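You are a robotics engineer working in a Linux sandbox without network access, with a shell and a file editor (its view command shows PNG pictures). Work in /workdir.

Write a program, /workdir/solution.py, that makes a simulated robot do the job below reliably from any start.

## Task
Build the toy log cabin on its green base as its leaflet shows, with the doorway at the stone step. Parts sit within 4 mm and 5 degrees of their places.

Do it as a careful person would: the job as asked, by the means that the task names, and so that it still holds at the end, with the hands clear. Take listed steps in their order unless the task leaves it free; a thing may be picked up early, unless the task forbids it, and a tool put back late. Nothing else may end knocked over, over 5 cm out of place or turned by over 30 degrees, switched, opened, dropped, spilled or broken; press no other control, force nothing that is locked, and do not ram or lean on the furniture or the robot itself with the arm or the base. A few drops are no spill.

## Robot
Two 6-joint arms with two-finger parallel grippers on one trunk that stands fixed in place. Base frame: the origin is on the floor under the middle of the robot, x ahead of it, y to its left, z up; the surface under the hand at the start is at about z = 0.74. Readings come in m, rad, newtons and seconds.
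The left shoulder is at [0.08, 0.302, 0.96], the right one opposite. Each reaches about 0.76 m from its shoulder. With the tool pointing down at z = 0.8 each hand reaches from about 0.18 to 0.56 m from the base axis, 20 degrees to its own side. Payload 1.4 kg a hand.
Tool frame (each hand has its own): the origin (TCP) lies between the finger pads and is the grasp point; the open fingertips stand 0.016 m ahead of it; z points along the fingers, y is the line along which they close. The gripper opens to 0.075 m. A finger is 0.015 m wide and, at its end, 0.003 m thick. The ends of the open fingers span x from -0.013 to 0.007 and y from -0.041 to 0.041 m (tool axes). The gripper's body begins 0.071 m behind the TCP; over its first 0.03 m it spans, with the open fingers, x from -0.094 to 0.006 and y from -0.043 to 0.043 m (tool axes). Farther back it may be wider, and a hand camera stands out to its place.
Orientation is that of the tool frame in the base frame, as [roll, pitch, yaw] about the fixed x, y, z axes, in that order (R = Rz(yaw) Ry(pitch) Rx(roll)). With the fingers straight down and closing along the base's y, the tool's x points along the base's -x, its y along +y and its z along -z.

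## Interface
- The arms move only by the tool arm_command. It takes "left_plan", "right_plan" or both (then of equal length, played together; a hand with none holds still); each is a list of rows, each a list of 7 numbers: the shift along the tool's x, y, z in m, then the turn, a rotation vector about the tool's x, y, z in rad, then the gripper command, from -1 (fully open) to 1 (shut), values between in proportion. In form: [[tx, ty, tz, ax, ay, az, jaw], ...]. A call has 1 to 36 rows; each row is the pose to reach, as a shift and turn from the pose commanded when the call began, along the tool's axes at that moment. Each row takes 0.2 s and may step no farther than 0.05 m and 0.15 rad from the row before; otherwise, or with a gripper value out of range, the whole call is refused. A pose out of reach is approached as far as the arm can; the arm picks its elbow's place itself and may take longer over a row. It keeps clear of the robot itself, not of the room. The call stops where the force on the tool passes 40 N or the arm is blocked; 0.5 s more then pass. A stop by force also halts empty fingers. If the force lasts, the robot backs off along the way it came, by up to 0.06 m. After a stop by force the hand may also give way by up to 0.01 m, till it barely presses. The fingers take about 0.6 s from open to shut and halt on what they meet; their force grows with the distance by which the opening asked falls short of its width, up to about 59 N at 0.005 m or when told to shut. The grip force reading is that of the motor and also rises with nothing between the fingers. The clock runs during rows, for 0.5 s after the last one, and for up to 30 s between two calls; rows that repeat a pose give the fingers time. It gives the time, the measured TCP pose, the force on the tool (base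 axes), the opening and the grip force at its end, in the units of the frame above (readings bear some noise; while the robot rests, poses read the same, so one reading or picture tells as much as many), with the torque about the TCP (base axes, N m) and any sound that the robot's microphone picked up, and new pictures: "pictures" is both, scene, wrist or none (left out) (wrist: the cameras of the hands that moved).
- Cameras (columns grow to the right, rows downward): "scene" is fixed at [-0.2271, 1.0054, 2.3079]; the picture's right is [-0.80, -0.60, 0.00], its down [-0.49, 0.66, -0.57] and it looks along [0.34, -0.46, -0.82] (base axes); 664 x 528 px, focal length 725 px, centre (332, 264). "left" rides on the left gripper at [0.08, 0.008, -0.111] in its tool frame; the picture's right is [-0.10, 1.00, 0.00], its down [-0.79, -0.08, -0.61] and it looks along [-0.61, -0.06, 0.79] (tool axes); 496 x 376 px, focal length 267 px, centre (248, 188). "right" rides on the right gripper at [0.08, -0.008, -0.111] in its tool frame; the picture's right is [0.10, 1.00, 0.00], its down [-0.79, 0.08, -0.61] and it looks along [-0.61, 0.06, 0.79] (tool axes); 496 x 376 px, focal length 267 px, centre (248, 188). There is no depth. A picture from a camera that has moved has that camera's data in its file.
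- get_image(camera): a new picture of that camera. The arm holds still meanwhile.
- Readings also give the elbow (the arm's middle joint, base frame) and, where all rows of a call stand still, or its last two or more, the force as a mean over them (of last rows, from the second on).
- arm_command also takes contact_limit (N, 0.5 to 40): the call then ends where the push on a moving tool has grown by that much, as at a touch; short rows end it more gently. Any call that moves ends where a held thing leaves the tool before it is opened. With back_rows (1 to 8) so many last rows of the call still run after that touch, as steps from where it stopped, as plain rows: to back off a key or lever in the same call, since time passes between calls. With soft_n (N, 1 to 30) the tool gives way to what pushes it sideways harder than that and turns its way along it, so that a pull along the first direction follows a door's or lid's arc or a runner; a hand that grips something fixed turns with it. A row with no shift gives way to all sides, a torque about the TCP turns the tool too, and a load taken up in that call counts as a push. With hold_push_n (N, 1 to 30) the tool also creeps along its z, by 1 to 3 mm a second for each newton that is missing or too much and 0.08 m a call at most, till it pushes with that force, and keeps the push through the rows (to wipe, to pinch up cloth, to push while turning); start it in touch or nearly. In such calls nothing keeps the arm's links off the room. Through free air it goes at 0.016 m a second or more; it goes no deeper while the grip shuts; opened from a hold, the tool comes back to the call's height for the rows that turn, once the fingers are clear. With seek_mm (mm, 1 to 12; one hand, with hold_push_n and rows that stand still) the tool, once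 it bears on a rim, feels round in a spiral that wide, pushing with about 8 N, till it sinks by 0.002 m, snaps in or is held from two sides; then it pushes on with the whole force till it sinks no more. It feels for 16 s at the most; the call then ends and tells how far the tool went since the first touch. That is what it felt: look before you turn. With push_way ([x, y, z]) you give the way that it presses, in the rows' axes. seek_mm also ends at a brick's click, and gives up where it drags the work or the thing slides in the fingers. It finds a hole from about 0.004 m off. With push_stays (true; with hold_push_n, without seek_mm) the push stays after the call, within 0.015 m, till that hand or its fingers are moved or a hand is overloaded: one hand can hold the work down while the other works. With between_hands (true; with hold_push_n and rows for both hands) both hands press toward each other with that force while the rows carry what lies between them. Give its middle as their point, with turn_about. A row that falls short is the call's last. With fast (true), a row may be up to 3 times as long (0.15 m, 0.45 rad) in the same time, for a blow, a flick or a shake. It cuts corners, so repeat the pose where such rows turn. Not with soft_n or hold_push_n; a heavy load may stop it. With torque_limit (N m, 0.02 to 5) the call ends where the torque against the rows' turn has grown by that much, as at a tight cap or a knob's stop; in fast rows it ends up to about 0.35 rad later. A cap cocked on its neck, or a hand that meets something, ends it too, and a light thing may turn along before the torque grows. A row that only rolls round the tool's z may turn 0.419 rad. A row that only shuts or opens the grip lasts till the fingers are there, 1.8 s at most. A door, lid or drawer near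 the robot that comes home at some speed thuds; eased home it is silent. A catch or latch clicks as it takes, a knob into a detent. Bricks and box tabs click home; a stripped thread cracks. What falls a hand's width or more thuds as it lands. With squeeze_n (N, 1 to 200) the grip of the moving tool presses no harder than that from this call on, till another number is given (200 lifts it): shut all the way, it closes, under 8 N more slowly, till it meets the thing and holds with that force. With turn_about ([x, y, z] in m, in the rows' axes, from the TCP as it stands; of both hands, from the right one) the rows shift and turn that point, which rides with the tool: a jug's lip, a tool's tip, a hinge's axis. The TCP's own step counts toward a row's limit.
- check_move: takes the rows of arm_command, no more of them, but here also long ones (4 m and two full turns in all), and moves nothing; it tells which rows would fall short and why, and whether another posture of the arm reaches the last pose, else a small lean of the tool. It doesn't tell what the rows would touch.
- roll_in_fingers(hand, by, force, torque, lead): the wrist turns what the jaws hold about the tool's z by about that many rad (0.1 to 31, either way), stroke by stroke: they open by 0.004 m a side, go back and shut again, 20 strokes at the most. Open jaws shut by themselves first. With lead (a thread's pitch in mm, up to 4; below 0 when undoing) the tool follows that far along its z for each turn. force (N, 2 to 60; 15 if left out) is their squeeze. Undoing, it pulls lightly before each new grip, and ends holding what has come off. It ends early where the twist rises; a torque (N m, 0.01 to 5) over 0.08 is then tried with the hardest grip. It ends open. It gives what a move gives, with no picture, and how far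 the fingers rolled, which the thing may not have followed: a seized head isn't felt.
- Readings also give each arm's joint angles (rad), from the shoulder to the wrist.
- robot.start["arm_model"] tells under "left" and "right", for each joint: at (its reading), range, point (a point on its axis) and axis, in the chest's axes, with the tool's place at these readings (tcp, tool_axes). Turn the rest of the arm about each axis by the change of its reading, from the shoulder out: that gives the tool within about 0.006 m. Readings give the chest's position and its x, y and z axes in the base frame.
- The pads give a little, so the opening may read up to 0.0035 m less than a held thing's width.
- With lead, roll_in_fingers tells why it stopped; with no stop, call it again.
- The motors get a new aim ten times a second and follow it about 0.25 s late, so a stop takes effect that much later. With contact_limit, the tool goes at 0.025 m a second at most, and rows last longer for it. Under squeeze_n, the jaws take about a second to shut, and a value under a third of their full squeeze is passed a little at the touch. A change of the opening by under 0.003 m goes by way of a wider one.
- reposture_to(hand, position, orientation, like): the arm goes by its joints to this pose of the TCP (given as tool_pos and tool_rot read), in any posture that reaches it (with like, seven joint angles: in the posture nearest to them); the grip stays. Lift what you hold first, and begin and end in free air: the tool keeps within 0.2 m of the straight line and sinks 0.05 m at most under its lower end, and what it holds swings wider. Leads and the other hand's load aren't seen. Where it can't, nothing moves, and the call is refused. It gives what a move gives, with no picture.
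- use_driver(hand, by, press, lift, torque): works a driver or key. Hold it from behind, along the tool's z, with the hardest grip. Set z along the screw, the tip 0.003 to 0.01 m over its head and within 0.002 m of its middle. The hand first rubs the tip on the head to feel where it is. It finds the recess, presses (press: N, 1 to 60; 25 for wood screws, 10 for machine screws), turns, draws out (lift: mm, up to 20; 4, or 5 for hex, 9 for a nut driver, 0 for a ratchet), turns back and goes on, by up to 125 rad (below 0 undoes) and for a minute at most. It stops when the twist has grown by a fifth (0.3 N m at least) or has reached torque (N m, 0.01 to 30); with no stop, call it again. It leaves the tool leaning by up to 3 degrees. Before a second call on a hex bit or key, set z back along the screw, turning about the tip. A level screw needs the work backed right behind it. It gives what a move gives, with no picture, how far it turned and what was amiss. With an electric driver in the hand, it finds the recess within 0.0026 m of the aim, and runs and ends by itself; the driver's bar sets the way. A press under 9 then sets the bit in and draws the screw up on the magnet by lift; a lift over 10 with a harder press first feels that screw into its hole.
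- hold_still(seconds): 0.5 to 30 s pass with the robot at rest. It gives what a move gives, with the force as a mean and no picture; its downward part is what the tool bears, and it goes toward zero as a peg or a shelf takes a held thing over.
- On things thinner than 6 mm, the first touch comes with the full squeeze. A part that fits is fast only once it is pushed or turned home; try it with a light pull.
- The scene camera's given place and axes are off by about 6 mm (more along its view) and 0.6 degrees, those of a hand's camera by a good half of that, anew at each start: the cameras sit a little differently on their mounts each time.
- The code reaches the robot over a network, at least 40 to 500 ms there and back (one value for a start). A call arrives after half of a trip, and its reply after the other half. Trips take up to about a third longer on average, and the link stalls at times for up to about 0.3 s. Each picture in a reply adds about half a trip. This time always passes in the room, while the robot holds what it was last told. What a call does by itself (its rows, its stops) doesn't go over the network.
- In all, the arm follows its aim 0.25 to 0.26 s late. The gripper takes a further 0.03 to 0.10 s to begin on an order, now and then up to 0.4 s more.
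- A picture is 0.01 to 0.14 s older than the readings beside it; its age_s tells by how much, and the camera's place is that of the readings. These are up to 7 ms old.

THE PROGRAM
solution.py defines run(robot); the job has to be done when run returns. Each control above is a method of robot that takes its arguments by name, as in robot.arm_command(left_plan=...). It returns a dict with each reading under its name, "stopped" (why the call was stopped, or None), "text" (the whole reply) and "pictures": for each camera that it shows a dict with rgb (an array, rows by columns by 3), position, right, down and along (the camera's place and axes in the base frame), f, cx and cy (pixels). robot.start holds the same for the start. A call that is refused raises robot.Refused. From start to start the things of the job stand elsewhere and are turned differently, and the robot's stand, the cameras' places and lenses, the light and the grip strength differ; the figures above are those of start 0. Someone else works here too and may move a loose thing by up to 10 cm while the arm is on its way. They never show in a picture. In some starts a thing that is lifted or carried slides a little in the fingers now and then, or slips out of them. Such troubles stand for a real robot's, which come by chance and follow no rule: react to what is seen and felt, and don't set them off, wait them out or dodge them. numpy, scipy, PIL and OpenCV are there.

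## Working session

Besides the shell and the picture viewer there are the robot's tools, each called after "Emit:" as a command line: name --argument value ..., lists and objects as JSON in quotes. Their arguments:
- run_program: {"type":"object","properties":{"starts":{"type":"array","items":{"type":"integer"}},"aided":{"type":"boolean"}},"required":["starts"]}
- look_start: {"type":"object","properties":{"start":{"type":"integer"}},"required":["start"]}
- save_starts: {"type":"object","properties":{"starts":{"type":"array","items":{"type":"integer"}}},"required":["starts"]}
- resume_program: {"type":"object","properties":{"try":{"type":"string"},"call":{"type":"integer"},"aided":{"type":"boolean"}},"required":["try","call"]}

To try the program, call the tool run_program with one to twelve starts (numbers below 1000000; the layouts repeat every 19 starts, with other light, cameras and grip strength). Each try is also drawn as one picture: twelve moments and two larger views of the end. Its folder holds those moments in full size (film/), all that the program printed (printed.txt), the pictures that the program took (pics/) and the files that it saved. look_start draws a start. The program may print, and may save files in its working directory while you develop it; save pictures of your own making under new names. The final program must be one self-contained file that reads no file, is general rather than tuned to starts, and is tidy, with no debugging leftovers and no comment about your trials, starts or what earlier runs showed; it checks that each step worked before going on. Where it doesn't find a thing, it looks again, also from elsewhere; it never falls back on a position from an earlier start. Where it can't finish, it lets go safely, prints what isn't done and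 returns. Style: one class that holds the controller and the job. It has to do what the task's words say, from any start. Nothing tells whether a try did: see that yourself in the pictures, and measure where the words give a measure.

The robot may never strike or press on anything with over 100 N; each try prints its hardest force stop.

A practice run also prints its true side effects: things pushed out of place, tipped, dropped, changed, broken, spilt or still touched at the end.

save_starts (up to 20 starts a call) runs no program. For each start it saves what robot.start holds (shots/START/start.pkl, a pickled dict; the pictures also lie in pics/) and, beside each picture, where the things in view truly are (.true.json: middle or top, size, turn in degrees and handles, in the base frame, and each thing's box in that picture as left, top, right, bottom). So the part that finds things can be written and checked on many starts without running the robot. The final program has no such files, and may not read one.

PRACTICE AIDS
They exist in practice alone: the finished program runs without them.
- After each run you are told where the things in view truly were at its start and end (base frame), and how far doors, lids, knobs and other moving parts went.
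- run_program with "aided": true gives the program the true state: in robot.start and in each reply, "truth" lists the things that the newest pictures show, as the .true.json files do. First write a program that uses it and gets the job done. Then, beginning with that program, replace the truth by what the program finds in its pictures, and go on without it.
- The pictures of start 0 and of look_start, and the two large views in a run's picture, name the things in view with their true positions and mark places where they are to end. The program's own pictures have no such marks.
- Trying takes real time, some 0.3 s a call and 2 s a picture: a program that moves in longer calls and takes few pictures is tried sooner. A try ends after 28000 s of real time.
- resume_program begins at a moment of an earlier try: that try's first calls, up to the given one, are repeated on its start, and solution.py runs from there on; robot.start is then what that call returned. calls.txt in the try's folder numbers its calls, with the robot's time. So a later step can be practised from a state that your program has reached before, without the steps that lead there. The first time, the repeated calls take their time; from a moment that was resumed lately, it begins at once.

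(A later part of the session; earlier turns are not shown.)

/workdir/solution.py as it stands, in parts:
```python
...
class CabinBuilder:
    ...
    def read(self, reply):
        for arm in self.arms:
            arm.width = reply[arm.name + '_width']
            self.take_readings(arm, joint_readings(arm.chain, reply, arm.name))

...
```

```bash
cd /workdir; sed -n 896,1300p solution.py
```

```text
class GiveUp(Exception):
    """The job cannot be carried on."""


class Slipped(Exception):
    """A part has left the fingers."""


class CabinBuilder:
    """What is known of the arms and the parts, the means to move and look, and the job itself."""

    def __init__(self, robot):
        self.robot = robot
        self.mean, self.cov = np.zeros(0), np.zeros((0, 0))
        self.arms = [self.new_arm('left', 1), self.new_arm('right', -1)]
        self.base, self.parts, self.seats = None, [], SEATS
        self.interest, self.table = 1.0 * IN_REACH, np.zeros(len(CELLS))
        self.fixtures = [(SHAPES['robot'], np.eye(4)), (SHAPES['unseen'], pose((0.5, 0, TABLE_Z)))]
        self.sides = np.array([-0.44, 0.56])
        self.tries, self.setbacks, self.lost, self.searched = Counter(), Counter(), set(), False
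        self.random = np.random.default_rng(0)

    # The filter. A frame hangs on its parent by an anchor pose and a small, uncertain twist.

    def new_slot(self, sigma):
        slot = slice(len(self.mean), len(self.mean) + len(sigma))
        self.mean, self.cov = np.pad(self.mean, (0, len(sigma))), np.pad(self.cov, (0, len(sigma)))
        self.cov[slot, slot] = np.diag(sigma ** 2)
        return slot

    def new_frame(self, parent, anchor, sigma, **more):
        return Record(parent=parent, anchor=anchor, slot=self.new_slot(sigma), **more)

    def new_arm(self, name, side):
        start = self.robot.start
        chain = arm_chain(start, name)
        angles = joint_readings(chain, start, name)
        arm = Record(name=name, side=side, chain=chain, angles=angles, command=angles,
                     lag=np.zeros(6), push=np.zeros((2, 6)), opening=OPEN, width=start[name + '_width'],
                     held=None, parked=False, views=None, cast=colour_cast(start['pictures'][name]),
                     parent=self.new_frame(None, np.eye(4), spread(6, 6, 6, 0.4, 0.4, 0.4)),
                     slot=self.new_slot(ARM_ERRORS))
        arm.hand = self.new_frame(arm, np.eye(4), spread(1.5, 1.5, 1.5, 0.5, 0.5, 0.5), kind='hand')
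        arm.camera = self.new_frame(arm.hand, camera_mount(side), spread(2.5, 2.5, 4.5, 0.35, 0.35, 0.35))
        return arm

    def errors(self, arm, angles, lag):
        """What has to be added to an arm's joint readings, and the terms that make it up."""
        terms = error_terms(arm.chain, angles, lag)
        return terms @ self.mean[arm.slot] - PLAY * lag, terms

    def true_angles(self, arm):
        return arm.angles + self.errors(arm, arm.angles, arm.lag)[0]

    def local(self, frame):
        return moved(frame.anchor, self.mean[frame.slot])

    def locate(self, frame):
        """A frame's pose in the room, and how its twist depends on the filter's state."""
        if frame is None:
            return np.eye(4), np.zeros((6, len(self.mean)))
        if hasattr(frame, 'chain'):
            errors, terms = self.errors(frame, frame.angles, frame.lag)
            local, twists, _ = forward(frame.chain, frame.angles + errors)
            own = twists @ terms
        else:
            local, own = self.local(frame), np.eye(6)
        place, effect = self.locate(frame.parent)
        effect = adjoint(inv(local)) @ effect
        effect[:, frame.slot] += own
        return place @ local, effect

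    def place(self, frame):
        return self.locate(frame)[0]

    def relate(self, viewer, frames):
        """The poses of frames as seen from another, and how their twists depend on the state."""
        origin, by_viewer = self.locate(viewer)
        places, effects = zip(*map(self.locate, frames))
        places = inv(origin) @ np.array(places)
        return places, np.vstack([effect - adjoint(inv(place)) @ by_viewer
                                  for place, effect in zip(places, effects)])

    def loosen(self, frame, sigma):
        self.cov[frame.slot, frame.slot] += np.diag(sigma ** 2)

    def reset(self, frame, parent, anchor, sigma):
        frame.parent, frame.anchor = parent, anchor
        self.mean[frame.slot] = self.cov[frame.slot] = self.cov[:, frame.slot] = 0
        self.loosen(frame, sigma)

    def hand_over(self, frame, parent):
        """Hangs a frame on another parent and keeps all that is known of it."""
        places, effect = self.relate(parent, [frame])
        change = np.eye(len(self.mean))
        change[frame.slot] = effect
        frame.parent, frame.anchor = parent, places[0]
        self.mean[frame.slot] = 0
        self.cov = change @ self.cov @ change.T

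    def gain(self, effect, information):
        return self.cov @ effect.T @ inv(np.eye(len(effect)) + information @ effect @ self.cov @ effect.T)

    def cov_after(self, effect, information):
        gain = self.gain(effect, information)
        kept = np.eye(len(self.mean)) - gain @ information @ effect
        cov = kept @ self.cov @ kept.T + gain @ information @ gain.T
        return (cov + cov.T) / 2

    def assume(self, viewer, frame, place, sigma):
        """Takes in that a frame has this pose as seen from another."""
        (seen,), effect = self.relate(viewer, [frame])
        information = np.diag(sigma ** -2)
        self.mean = self.mean + self.gain(effect, information) @ information @ twist_to(seen, place)
        self.cov = self.cov_after(effect, information)

    # Looking.

    def match(self, view, arm, bodies, trust, reaches, prior):
        """Fits the state to a picture's edges. Gives each body's support and edge counts, and the covariance."""
        solids = [body.solid for body in bodies]
        places, effect = self.relate(arm.camera, bodies)
        for reach in reaches:
            edges = visible_edges(view, solids, places)
            start = edge_motion(view, edges, places)[0]
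            offsets, clear = find_edges(view, edges, start, reach)
            for _ in range(3):
                pixels, slopes = edge_motion(view, edges, places)
                miss = offsets - ((pixels - start) * edges.normals).sum(1)
                weight = clear * trust[edges.body] * (edges.coloured | (reach < 5))
                weight = weight / (1 + (2 * miss / reach) ** 2) ** 2
                weight /= (1 + np.bincount(edges.body, weight)[edges.body] / 60) * (reach / 2) ** 2
                information, pull = normal_equations(edges, slopes, miss, weight, len(bodies))
                gain = self.gain(effect, information)
                self.mean = prior + gain @ (pull + information @ effect @ (self.mean - prior))
                places, effect = self.relate(arm.camera, bodies)
        found = (clear > 0) & (abs(miss) < 1.3)
        return Record(support=np.array([support(edges, slopes, found, i) for i in range(len(bodies))]),
                      sought=np.bincount(edges.body, None, len(bodies)),
                      found=np.bincount(edges.body, found, len(bodies)),
                      mean=self.mean, cov=self.cov_after(effect, information))

    def outline(self, view, arm, body):
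        return silhouette(view, body.solid, inv(self.place(arm.camera)) @ self.place(body))

    def view_from(self, arm, picture):
        """A picture made ready for use. The robot's trunk and the hand hide some of it."""
        view, arm.hand.solid = make_view(picture, arm.cast), hand_shape(round(arm.width, 4))
        view.blocked = behind_robot(view, self.place(arm.camera))
        view.hidden = grown(view.blocked | self.outline(view, arm, arm.hand), 4)
        view.hidden[250:] = True
        return view

    def fit_fingers(self, arm, picture):
        view = self.view_from(arm, picture)
        self.cov = self.match(view, arm, [arm.hand], np.ones(1), (24, 16, *REACHES), self.mean).cov

    def observe(self, arm, picture, focus=None):
        """Brings all that is known into line with a picture; the part in focus gets more care."""
        view = self.view_from(arm, picture)
        if self.base is None and not self.find_base(view, arm):
            return
        self.cov[arm.slot, arm.slot][-6:, -6:] += np.diag(DRIFT / 5) ** 2
        if arm.held:
            self.refresh(arm.held)
        areas = {part: (self.outline(view, arm, part) & ~view.hidden).sum() for part in self.things()}
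        bodies = [arm.hand] + [part for part in areas if areas[part] > 40]
        trust = np.array([arm.held is None] + [True] * (len(bodies) - 1), float)
        cabin = np.array([self.base in (body, body.parent) for body in bodies])
        loose = np.array([body in self.loose() for body in bodies])
        prior, cov = self.mean, self.cov
        landmark = max((part for part in areas if part.parent is None), key=areas.get)
        start = self.take_hint(view, arm, landmark) if areas[landmark] > 300 else prior
        fit = self.match(view, arm, bodies, trust, REACHES, prior)
        astray = areas[self.base] > 4000 and fit.support[cabin].max() < 0.25

        # If the loose parts are off along with the cabin, the fault lies with the arm.
        if astray:
            self.mean, self.cov = prior, cov.copy()
            self.loosen(arm, ARM_ERRORS)
            hint = self.take_hint(view, arm, self.base)
            other = self.match(view, arm, bodies, trust, REACHES, prior)
            if other.support[cabin].max() > 0.4 and other.found[loose].sum() > fit.found[loose].sum() + 25:
                start, fit, cov, astray = hint, other, self.cov, False
            self.mean, self.cov = fit.mean, cov

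        absent = np.array([0] + [self.absence(view, arm, body) for body in bodies[1:]])
        least = np.array([0.3 if body is focus else 0.5 for body in bodies]) * loose
        gone = is_gone(absent, fit.support) | (fit.support < least) | (cabin & astray)
        if gone.any():
            self.mean, trust = start, trust * ~gone
            fit = self.match(view, arm, bodies, trust, REACHES, prior)
        self.cov = fit.cov
        for body, share, found, lack in zip(bodies, fit.support, fit.found, absent):
            there = not is_gone(lack, share)
            body.support, body.found = share * there, found * there
        if astray:
            self.refit(view, arm, bodies, trust, self.base)
        self.base.lost = astray and self.base.support < 0.25
        if focus in bodies and focus.support < focus.expected:
            self.refit(view, arm, bodies, trust, focus)
            focus.expected = np.clip(focus.support - 0.1, 0.25, 0.7)
        for part in self.loose():
            if part in bodies and is_gone(self.absence(view, arm, part), part.support):
                self.forget(part)
        if focus in self.loose('log') and upright_kind(focus.kind) in self.lost:
            self.check_roll(view, arm, focus)
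        if arm.held is None:
            self.discover(view, arm)
        self.weed_out()

    def refresh(self, part):
        """Each picture shows a held part alike, so only a clear shift is kept from the last one."""
        shift = self.mean[part.slot]
        self.reset(part, part.parent, moved(part.anchor, shift - np.clip(shift, -part.play, part.play)), part.play)

    def forget(self, part):
        """Strikes a part off the list, and makes the table round its last place worth a look."""
        self.parts.remove(part)
        self.lost.add(upright_kind(part.kind))
        self.rouse(0.1 + 2 * (norm(CELLS[:, :2] - self.place(part)[:2, 3], axis=1) < 0.15))

    def weed_out(self):
        """Of two loose parts that would take up the same room, forgets the shorter or the less sure one."""
        kept = []
        for part in sorted(self.loose(), key=lambda part: (part.solid.high[0], part.support), reverse=True):
            core = np.linspace(-0.7, 0.7, 5)[:, None] * part.solid.high * [1, 0, 0] + (part.solid.low[2] + 0.008) * UP
            if room_between(carry_balls(self.place(part), np.c_[core, np.zeros(5)])[None], kept).min() < -0.003:
                self.forget(part)
            else:
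                kept.append((part.solid, self.place(part)))

    def rouse(self, interest):
        self.interest, self.searched = self.interest + interest * IN_REACH, False
        for arm in self.arms:
            arm.views = None

    def loose(self, kind=''):
        return [part for part in self.parts if part.parent is None and part.kind.endswith(kind)]

    def missing(self):
        return Counter(seat.kind for seat in SEATS) - Counter(upright_kind(part.kind) for part in self.parts)

    def maybe_fallen(self, kinds):
        """The fallen shapes worth looking for: those of parts that were once seen and are missing now."""
        gone = self.lost & set(self.missing()) & set(kinds) - set(LOGS)
        return [kind for kind in FALLS if upright_kind(kind) in gone]

    def check_roll(self, view, arm, log):
        """Replaces a loose log by one that lies rolled otherwise, if clearly more of that one's edges show."""
        mean, cov, guesses = self.mean, self.cov, []
        for kind, yaw in product([kind for kind in SHAPES if upright_kind(kind) == upright_kind(log.kind)], (0, 180)):
            place = level(self.place(log), TABLE_Z - SHAPES[kind].low[2]) @ turned('z', yaw)
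            guess = self.new_frame(None, place, spread(3, 3, 0.2, 5, 0.2, 3), solid=SHAPES[kind])
            fit = self.match(view, arm, [arm.hand, guess], np.arange(2), (5, 3, 2), self.mean)
            share, known = fit.found[1] / max(fit.sought[1], 1), kind == log.kind and not yaw
            guesses.append((share + 0.08 * (known and share > 0.88), known, kind, self.place(guess)))
            self.mean, self.cov = mean, cov
        share, known, kind, place = max(guesses, key=lambda guess: guess[0])
        if share > 0.82 and not known:
            log.support = min(log.support, 0.6)
            self.add_part(view, arm, share, kind, place)

    def things(self):
        return [self.base, *self.parts] if self.base else []

    def absence(self, view, arm, body):
        """The share of a body's outline in which the ground shows."""
        labels = view.labels[grown(self.outline(view, arm, body), -1) & ~view.hidden]
        return ((labels == TABLE) | ((labels == GREEN) & (body is not self.base))).sum() / (len(labels) + 30)

    def shift_by_colour(self, view, arm, body, steps):
        """The place in the camera's frame, near the known one, where a body covers its colour best."""
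        others = [self.outline(view, arm, part) for part in self.parts if part is not body]
        worth = colour_worth(view, body.solid.colour, np.any([view.hidden, *others], 0))
        return climb(view, worth, body.solid.bulk, self.relate(arm.camera, [body])[0][0], steps)[1]

    def take_hint(self, view, arm, body):
        """Where the camera's place is too unsure for edges, moves the state by a body's patch of colour. Gives it."""
        (place,), effect = self.relate(arm.camera, [body])
        doubt = effect @ self.cov @ effect.T
        if np.sqrt(np.trace(doubt[:3, :3])) * view.focal / norm(place[:3, 3]) < 6:
            return self.mean
        steps = np.diag(spread(8, 8, 6, 2, 2, 3))[range(6) if body is self.base else [0, 1]]
        found = self.shift_by_colour(view, arm, body, steps)
        sigma = spread(2, 2, 2, 1.5, 1.5, 1) if body is self.base else spread(2, 2, 9, 9, 9, 9)
        miss, cov = twist_to(place, found), self.cov
        if miss @ inv(doubt + np.diag(sigma ** 2)) @ miss < 36:
            self.assume(arm.camera, body, found, sigma)
        self.cov = cov
        return self.mean

    def refit(self, view, arm, bodies, trust, part):
        """Fits a part afresh from several starts, and keeps the best fit if it is clearly better.

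        The farther a fit has a held part slide from where it was gripped, the more edges have to bear it out.
        """
        def slide():
            shift = (part.grip.tool @ self.local(part))[:3, 3] if part is arm.held else np.zeros(3)
            return norm(shift) + max(shift[2], 0)

        index = bodies.index(part)
        trust = np.where(np.arange(len(bodies)) == index, 1, trust)
        sigma, ways = spread(4, 2, 4, 4, 6, 3) if part.parent else spread(5, 5, 0.2, 1, 0.2, 5), [0, 1, 5]
        starts = [self.local(part)]
        if part is self.base:
            sigma = spread(16, 16, 0.1, 0.05, 0.05, 6)
        elif part is arm.held:
            sigma, ways = np.where(part.sliding, 4, 2) * part.play, np.flatnonzero(part.sliding)
            starts += [inv(part.grip.tool) @ pose(-drop * MM * UP) for drop in range(0, 21, 5)]
        along = np.eye(3)[ways[0]] * MM
        shifts = [-5 * along, 5 * along, 5 * MM * UP, -14 * along, 14 * along]
        starts += [starts[0] @ pose(shift) for shift in shifts[:5 if part.parent else 2]]
        found = self.place(arm.camera) @ self.shift_by_colour(view, arm, part, np.diag(sigma)[ways])
        mean, cov, slid = self.mean, self.cov, slide()
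        best = (max(part.support + 0.1, 0.35), mean, cov, part.anchor)
        for count, start in enumerate([inv(self.place(part.parent)) @ found, *starts]):
            if best[0] > 0.85 or (count > 2 and part.support > 0.6):
                break
            self.mean, self.cov = mean.copy(), cov.copy()
            self.reset(part, part.parent, start, sigma)
            fit = self.match(view, arm, bodies, trust, REACHES[1:], self.mean)
            needed = (0.95 + 40 * np.clip(slide() - slid, 0, 0.01)) * part.found
            if fit.support[index] > best[0] and fit.found[index] > needed and self.absence(view, arm, part) < 0.25:
                part.support, part.found, slid = fit.support[index], fit.found[index], slide()
                best = (part.support, self.mean, fit.cov, start)
        _, self.mean, self.cov, part.anchor = best

    def find_base(self, view, arm):
        if ((view.labels == GREEN) & ~view.hidden).sum() < 8000:
            return False
        camera = self.place(arm.camera)
        misfit, place = recognise_base(view, camera, view.hidden)
        step = silhouette(view, shape(SHAPES['base'].pieces[1:2]), place)
        if misfit < 0.15 and (step & ~view.hidden & (view.labels > GREEN)).sum() > max(200, 0.6 * step.sum()):
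            self.base = self.new_frame(None, level(camera @ place, TABLE_Z), spread(40, 40, 0.1, 0.05, 0.05, 10),
                                       kind='base', solid=SHAPES['base'], support=1, lost=False)
        return self.base is not None

    def discover(self, view, arm):
        """Adds the loose parts that are not known well, and maps the free table.

        A part has to show whole, but for an end at the table's very front, under the robot's trunk.
        """
        sure = [part for part in self.things() if part is self.base or part.parent or part.support > 0.8]
        known = grown(np.any([self.outline(view, arm, part) for part in sure], 0), 3)
        cut = view.hidden.copy()
        cut[[0, -1]] = cut[:, [0, -1]] = True
        camera, ground_shows = self.place(arm.camera), known | (view.labels == TABLE)
        odd = np.zeros_like(cut)
        for colours, kinds, size in (([WOOD, BROWN, RED], KINDS[:-1], 0.25),
                                     ([GREY], KINDS[-1:], 0.09 * ('chimney' in self.missing()))):
            patches = grown(grown(np.isin(view.labels, colours) & ~known & ~view.hidden, -1), 1)
            blobs = cv2.connectedComponents(patches.astype(np.uint8))[1]
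            for index in np.flatnonzero(np.bincount(blobs.ravel())[1:] > 120) + 1:
                blob = blobs == index
                ring = grown(blob, 5) & ~grown(blob, 2) & ~cut
                if not ring.any() or ground_shows[ring].mean() < 0.7:
                    continue
                corners = ground(view, camera, np.argwhere(blob)[::20, ::-1], TABLE_Z)
                if norm(corners - camera[:3, 3], axis=1).max() < 2.4 * (camera[2, 3] - TABLE_Z):
                    odd |= blob & (norm(np.ptp(corners, axis=0)) < size)
                    cuts = ground(view, camera, np.argwhere(grown(blob, 3) & cut)[:, ::-1], TABLE_Z + 0.01)
                    if (cuts[:, 0] < TABLE_FRONT + 0.025).all() and (norm(cuts - cuts[:1], axis=1) < 0.06).all():
                        for group in filter(None, (kinds, self.maybe_fallen(kinds))):
                            self.add_part(view, arm, *recognise(view, camera, blob, known | cut, group))
        known = grown(np.any([self.outline(view, arm, part) for part in self.things()], 0), 4)
        self.map_table(view, camera, cut, known, grown(odd & ~known, -3))

    def add_part(self, view, arm, score, kind, place):
        """Takes a guess for a part if its edges bear it out better than those of a part known there."""
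        if score < 0.7:
            return
        mean, cov = self.mean, self.cov
        part = self.new_frame(None, place, spread(8, 8, 0.2, 1, 0.2, 8), kind=kind, solid=SHAPES[kind],
                              seat=None, seated=False, handy=False, moves=0, failures=defaultdict(float))
        fit = self.match(view, arm, [arm.hand, part], np.arange(2), (5, 3, 2), self.mean)
        part.support, self.cov = fit.support[1], fit.cov
        middle = np.array([[(*place[:3, 3], 0)]])
        rivals = [other for other in self.loose() if room_between(middle, [(other.solid, self.place(other))]) < 0.003]
        if part.support < max([0.7] + [other.support + 0.05 for other in rivals]):
            self.mean, self.cov = mean, cov
        elif [other.kind for other in rivals] == [kind]:
            same = rivals[0]
            turns = part.solid.symmetries
            turn = turns[np.trace(inv(self.place(same)) @ self.place(part) @ turns, axis1=1, axis2=2).argmax()]
            self.reset(same, part, turn, np.zeros(6))
            self.hand_over(same, None)
            same.support, self.mean, self.cov = part.support, self.mean[:-6], self.cov[:-6, :-6]
        else:
            self.parts = [other for other in self.parts if other not in rivals] + [part]

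    def map_table(self, view, camera, cut, known, odd):
        """Notes where the table shows. Round odd patches, which no known part explains, interest grows."""
        points = carry(inv(camera), CELLS)
        x, y = np.clip(project(view, points), 0, view.size - 1).astype(int).T
        seen = ~cut[y, x] & (norm(points, axis=1) < 2.5 * (camera[2, 3] - TABLE_Z))
        self.table += np.where(view.labels[y, x] == TABLE, 1, -0.3 * ~known[y, x]) * seen
        round_odd = grown((seen & odd[y, x]).reshape(len(CELL_X), -1), 7).ravel()
        self.interest = np.where(round_odd, 3, self.interest * np.where(seen, 0.08, 1))

    # Moving. Paths are planned in true joint angles.

    def solve(self, arm, hands, bend=LEAST_BEND):
        """The true joint angles that bring the hand to these poses, and whether they do."""
```

```bash
cd /workdir; cat src/h_survey.py src/i_plan.py | grep -v '# DEV$'; python3 - <<'EOF'
import ast,re,collections
s=open('/workdir/solution.py').read(); t=ast.parse(s)
names=collections.Counter(re.findall(r'[A-Za-z_]\w*',s))
defs=[n.name for n in ast.walk(t) if isinstance(n,(ast.FunctionDef,ast.ClassDef))]+[n.id for n in ast.walk(t) if isinstance(n,ast.Name) and isinstance(n.ctx,ast.Store)]+[n.attr for n in ast.walk(t) if isinstance(n,ast.Attribute) and isinstance(n.ctx,ast.Store)]+[a.name for n in ast.walk(t) if isinstance(n,(ast.Import,ast.ImportFrom)) for a in n.names]
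print('unused',[d for d in set(defs) if names[d]<2])
for f in ast.walk(t):
    if isinstance(f,ast.FunctionDef):
        st={n.id for n in ast.walk(f) if isinstance(n,ast.Name) and isinstance(n.ctx,ast.Store)}|{a.arg for a in f.args.args}; ld={n.id for n in ast.walk(f) if isinstance(n,ast.Name) and isinstance(n.ctx,ast.Load)}
        if st-ld-{'_','self'}: print(f.name,st-ld-{'_','self'})
print(max(map(len,s.split('\n'))))
EOF
```

```text
    # Finding the parts.

    def best_view(self, interest):
        """The arm and hand pose whose picture would show most of the cells of interest."""
        cells = np.arange(len(CELLS)).reshape(len(CELL_X), -1)[::4, ::4].ravel()
        x, y, yaw, lean = np.array(list(product((0.25, 0.33, 0.41, 0.49), np.arange(-0.06, 0.5, 0.08),
                                                range(-90, 91, 30), (-10, 5, 20, 35)))).T
        views = []
        for arm in self.arms:
            hands = hand_pose(np.c_[x, y * arm.side, 0.955 + lean * MM], yaw * arm.side, lean)
            if arm.views is None:
                angles, reached = self.solve(arm, hands)
                arm.views = 1.0 * (reached & (self.room(arm, angles, OPEN, self.obstacles()) > 0.02))
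            usable = np.flatnonzero(arm.views)
            hands = hands[usable]
            cameras = hands @ self.local(arm.camera)
            points = carry(inv(cameras), CELLS[cells])
            right, down = np.moveaxis(points[..., :2] / np.maximum(points[..., 2:], 0.01), -1, 0)
            worth = np.clip((0.85 - abs(right)) * 5, 0, 1) * np.clip((0.27 - abs(down + 0.39)) * 8, 0, 1)
            worth *= (cameras[:, :1, 3] > 0.32) | (CELLS[cells, 0] > 0.24)
            scores = worth * np.clip((0.55 - norm(points, axis=-1)) * 6, 0, 1) @ interest[cells]
            scores *= 1 - 0.3 * norm((hands - self.place(arm.hand))[:, :3, 3], axis=1)
            scores *= arm.views[usable] * (0.8 if arm.parked else 1)
            views.append((scores.max(), arm, hands[scores.argmax()], usable[scores.argmax()]))
        score, arm, hand, best = max(views, key=lambda view: view[0])
        arm.views[(np.hypot(x - x[best], y - y[best]) < 0.09) & (yaw == yaw[best])] *= 0.5
        return score, arm, hand

    def look_at(self, arm, point, yaw, lean, distance, focus=None):
        """Looks at a point from a given side, if there is room for that."""
        hand = hand_pose((0, 0, 0), yaw * arm.side, lean)
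        hand[:3, 3] = point - carry(hand @ self.local(arm.camera), np.array([[0, -0.3, 0.95]]) * distance)[0]
        hand[2, 3] = max(hand[2, 3], point[2] + 0.1)
        angles = self.solve(arm, hand)[0]
        if self.room(arm, angles[None], OPEN, self.obstacles())[0] > 0.015:
            arm.opening = OPEN
            self.travel(arm, self.hand_at(arm, angles), focus=focus)

    def search(self, enough=np.inf):
        """Looks where there is most to see, till all parts are known and no view is worth enough."""
        for _ in range(30):
            if not self.missing() and enough == np.inf:
                break
            score, arm, hand = self.best_view(self.interest)
            if score < (1 if self.missing() else enough):
                break
            arm.opening = OPEN
            self.travel(arm, hand)
        self.searched = True

    def survey(self):
        """Looks round till the base, the leaflet and all parts are known."""
        for arm in self.arms:
            self.fit_fingers(arm, self.robot.start['pictures'][arm.name])
        spots = [(0.41, 0.02), (0.5, -0.05), (0.32, 0.05), (0.42, -0.12), (0.45, 0.15)]
        for arm, yaw, spot in product(self.arms, (-10, -70), spots):
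            if self.base is None:
                self.look_at(arm, np.array([*spot, TABLE_Z]), yaw, 10, 0.35)
        if self.base is None:
            raise GiveUp('the base was not found')
        for arm in sorted(self.arms, key=lambda arm: arm.parked):
            for side in ((-80, 5, 0.28), (15, 15, 0.28)):
                self.look_at(arm, self.place(self.base)[:3, 3] + 0.02 * UP, *side)
        self.search(40)
        self.map_room()
        self.seats = sorted(SEATS, key=lambda seat: (seat.step, -(self.place(self.base) @ seat.place)[0, 3]))

    def map_room(self):
        """Takes the leaflet's place and the table's sides from the map."""
        score, place = leaflet_place(self.table)
        if score > 0.4:
            self.fixtures[1] = (SHAPES['leaflet'], place)
        free = (self.table > 0).reshape(len(CELL_X), -1).sum(0) > 20
        self.sides = CELL_Y[free][[0, -1]]

    # Planning.

    def rate(self, arm, part, places, obstacles, among, picking=False):
        """The cost of some of the grips on a part, at each of these places and in each of its turns."""
        tools, entries, rises, openings, swings = (
            grip_values(part.kind, name) for name in ('tool', 'entry', 'rise', 'opening', 'swings'))
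        places = (places[:, None] @ part.solid.symmetries)[:, :, None]
        costs = np.zeros((*places.shape[:2], len(tools))) + np.where(among, 0, np.inf)
        if picking:
            chosen = np.isfinite(costs) & swings
            swung = carry_balls((places @ entries @ inv(tools))[chosen], part_balls(part.solid))
            costs[chosen] = np.where(room_between(swung, obstacles + self.fixtures).min(1) > 0, 0, np.inf)
            tools = entries
        low, leeway = places @ tools, 0.4 if picking else 0.22
        for hands in (low, pose(way_out(low) * (rises[:, None] + 0.01)) @ low):
            angles, chosen = np.zeros((*costs.shape, 6)), np.isfinite(costs)
            angles[chosen], reached = self.solve(arm, hands[chosen])
            costs[chosen] += np.where(reached, (np.maximum(0.9 - angles[chosen, 2], 0) / leeway) ** 2, np.inf)
            for opening in np.unique(openings[np.isfinite(costs).any((0, 1))]):
                chosen = np.isfinite(costs) & (openings == opening)
                room = self.room(arm, angles[chosen], opening, obstacles, loaded=False)
                costs[chosen] += np.where(room > MM, (np.maximum(0.006 - room, 0) / 0.003) ** 2, np.inf)
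        chosen = np.isfinite(costs)
        costs[chosen] += 2 * (room_between(carry_balls(hands[chosen], SIGHT), self.fixtures).min(1) < 0)
        return costs

    def rate_pick(self, arm, part, among, seat=None):
        """The cost of the grips on a part where it lies, now or when a seat's turn has come."""
        costs = self.rate(arm, part, self.place(part)[None], self.obstacles(part, seat), among, picking=True)[0]
        return costs + grip_values(part.kind, 'cost') + part.failures[arm]

    def rate_put(self, arm, part, seat, among):
        goal = self.place(self.base) @ seat.place
        costs = self.rate(arm, part, goal[None], self.obstacles(part, seat), among)[0]
        return costs + grip_values(part.kind, 'doubt') + 2 * self.setbacks[seat, arm]

    def best_move(self, arm, part, here, there, **target):
        """The cheapest way to take a part to a seat or a spot, given the costs of the grips at both ends."""
        costs = here[:, None] + there
        first, second, index = np.unravel_index(costs.argmin(), costs.shape)
        turn, grip = part.solid.symmetries[first], Record(**vars(grips_for(part.kind)[index]))
        grip.tool, grip.entry = turn @ grip.tool, turn @ grip.entry
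        choice = np.full(here.shape, False)
        choice[first, index] = True
        return Record(cost=costs.min(), arm=arm, part=part, grip=grip, choice=choice,
                      turn=part.solid.symmetries[second] @ inv(turn), **target)

    def free_spots(self, part):
        """Places on the table, in reach of an arm, where a part has room all round."""
        x, y, yaw = np.array(list(product(np.arange(0.27, 0.6, 0.04), np.arange(-0.4, 0.45, 0.04),
                                          range(0, 360, 30)))).T
        spots = pose(np.c_[x, y, 0 * x + TABLE_Z - part.solid.low[2]]) @ turned('z', yaw)
        balls = carry_balls(spots, part_balls(part.solid))
        room = room_between(balls, self.obstacles(part) + self.fixtures).min(1)
        cells = ((balls[..., :2] - CELLS[0, :2]) / CELL).round().astype(int)
        free = grown(self.table.reshape(len(CELL_X), -1) >= 0, -4)[cells[..., 0], cells[..., 1]].all(1)
        chosen = np.flatnonzero(free & (room > 0.012) & (np.hypot(x - 0.06, abs(y) - 0.3) < 0.52))
        return spots[self.random.permutation(chosen)[:150]]

    def relays(self, part, seat, picks):
        """Moves that set a part down on a free spot; their cost includes the way on to its seat.

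        A fallen part is stood up there, or else laid so that it can be.
        """
        def cheapest(costs):
            return np.isfinite(costs.min(0)) & (costs.min(0) <= np.sort(costs.min(0))[9])

        spots, rights, onward, moves = self.free_spots(part), grip_values(part.kind, 'rights'), [], []
        for arm in self.arms:
            puts = grip_values(part.kind, 'cost') + (np.where([rights], 8, np.inf) if rights.any() else
                                                     self.rate_put(arm, part, seat, ~grip_values(part.kind, 'swings')))
            costs = self.rate(arm, part, spots, self.obstacles(part, seat), cheapest(puts))
            onward.append((costs + puts.min(0)).min((1, 2)))
        ends = [(spots, ~rights, np.min(onward, 0))]
        ends += [(stood_up(part.kind, spots), rights, np.zeros(len(spots)))] if rights.any() else []
        for (arm, here), (places, among, rests) in product(picks.items(), ends):
            costs = self.rate(arm, part, places, self.obstacles(part), cheapest(np.where(among, here, np.inf)))
            for spot, there, rest in zip(places, costs, rests):
                detour = 3 + 2 * norm((spot - self.place(part))[:2, 3]) + min(rest, 40)
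                moves.append(self.best_move(arm, part, here, there + detour, seat=None, spot=spot))
        return moves

    def plan(self, seat, parts, straight=True):
        """The best move toward a seat: straight there if that is allowed, or first to a spot."""
        moves = []
        for limit in (4, np.inf):
            among = grip_values(parts[0].kind, 'cost') < limit
            picks = {part: {arm: self.rate_pick(arm, part, among) for arm in self.arms} for part in parts}
            for arm in self.arms if straight else ():
                puts = self.rate_put(arm, parts[0], seat, among)
                moves += [self.best_move(arm, part, picks[part][arm], puts, seat=seat) for part in parts]
            if any(move.cost < 7 for move in moves):
                break
        else:
            part = min(parts, key=lambda part: np.min(list(picks[part].values())))
            moves += self.relays(part, seat, picks[part])
        return cheapest_of(moves)

    def last_seat(self, part):
        return [seat for seat in self.seats if part.kind.endswith(seat.kind)][-1]

    def is_endangered(self, part):
        """Whether the growing cabin will make a loose part much harder to pick up than it is now."""
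        def ease(limit, seat=None):
            return min(self.rate_pick(arm, part, grip_values(part.kind, 'cost') < limit, seat).min()
                       for arm in self.arms)

        part.handy = part.handy or part.moves > 0 or ease(3, self.last_seat(part)) < 5
        return not part.handy and ease(np.inf, self.last_seat(part)) > ease(np.inf) + 4

    def next_move(self, seat):
        """What to do for an open seat: clear it, rescue a part that will be walled in, or fill it."""
        for part in sorted((part for part in self.parts if part.seat), key=lambda part: -part.seat.step):
            if part.seat.step > seat.step:
                return self.plan(part.seat, [part], straight=False)
        for part in self.loose():
            if not part.kind.endswith(seat.kind) and self.is_endangered(part):
                move = self.plan(self.last_seat(part), [part], straight=False)
                if move:
                    return move
        parts = [part for part in self.parts if part.seat is seat] or self.loose(seat.kind)
        upright = [part for part in parts if part.kind not in FALLS]
        move = self.plan(seat, upright or parts, straight=bool(upright))
        balls = np.array([carry_balls(self.place(part), part_balls(part.solid)) for part in parts])
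        gaps = {part: room_between(balls, [(part.solid, self.place(part))]).min()
                for part in self.loose() if part not in parts}
        for part in sorted(gaps, key=gaps.get):
            if move is None and gaps[part] < 0.04:
                move = self.plan(self.last_seat(part), [part], straight=False)
        return move

    def seat_place(self, seat):
        """A seat's pose on the base, shifted with the parts that it rests on."""
        points, shifts = carry(seat.place, seat.bearings), np.zeros(seat.bearings.shape)
        for below in self.parts:
            if below.seat and below.seat.step < seat.step:
                inside = np.max([depth_in(hull, carry(inv(below.due), points)) for hull in below.solid.hulls], 0)
                shifts[inside > -MM] = (carry(self.local(below) @ inv(below.due), points) - points)[inside > -MM]
        shifts -= np.clip(shifts, -seat.slack, seat.slack)
        span = points[-1] - points[0]
        yaw = np.cross(span, shifts[-1] - shifts[0])[2] / (span @ span + 1e-9)
        return pose(points.mean(0) + shifts.mean(0), yaw * UP) @ pose(-points.mean(0)) @ seat.place
unused []
120
```

```bash
cd /workdir; rm -rf runs/0*/st runs/0[01]*/pics runs/02[0-7]*/pics runs/028*/pics runs/0*/calls.pkl; du -sh runs; df -h /workdir | tail -1; cp -r src src_029; cp solution.py final_029.py
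```

```text
232M	runs
/dev/vda        252G  2.0G   80G   3% /
```

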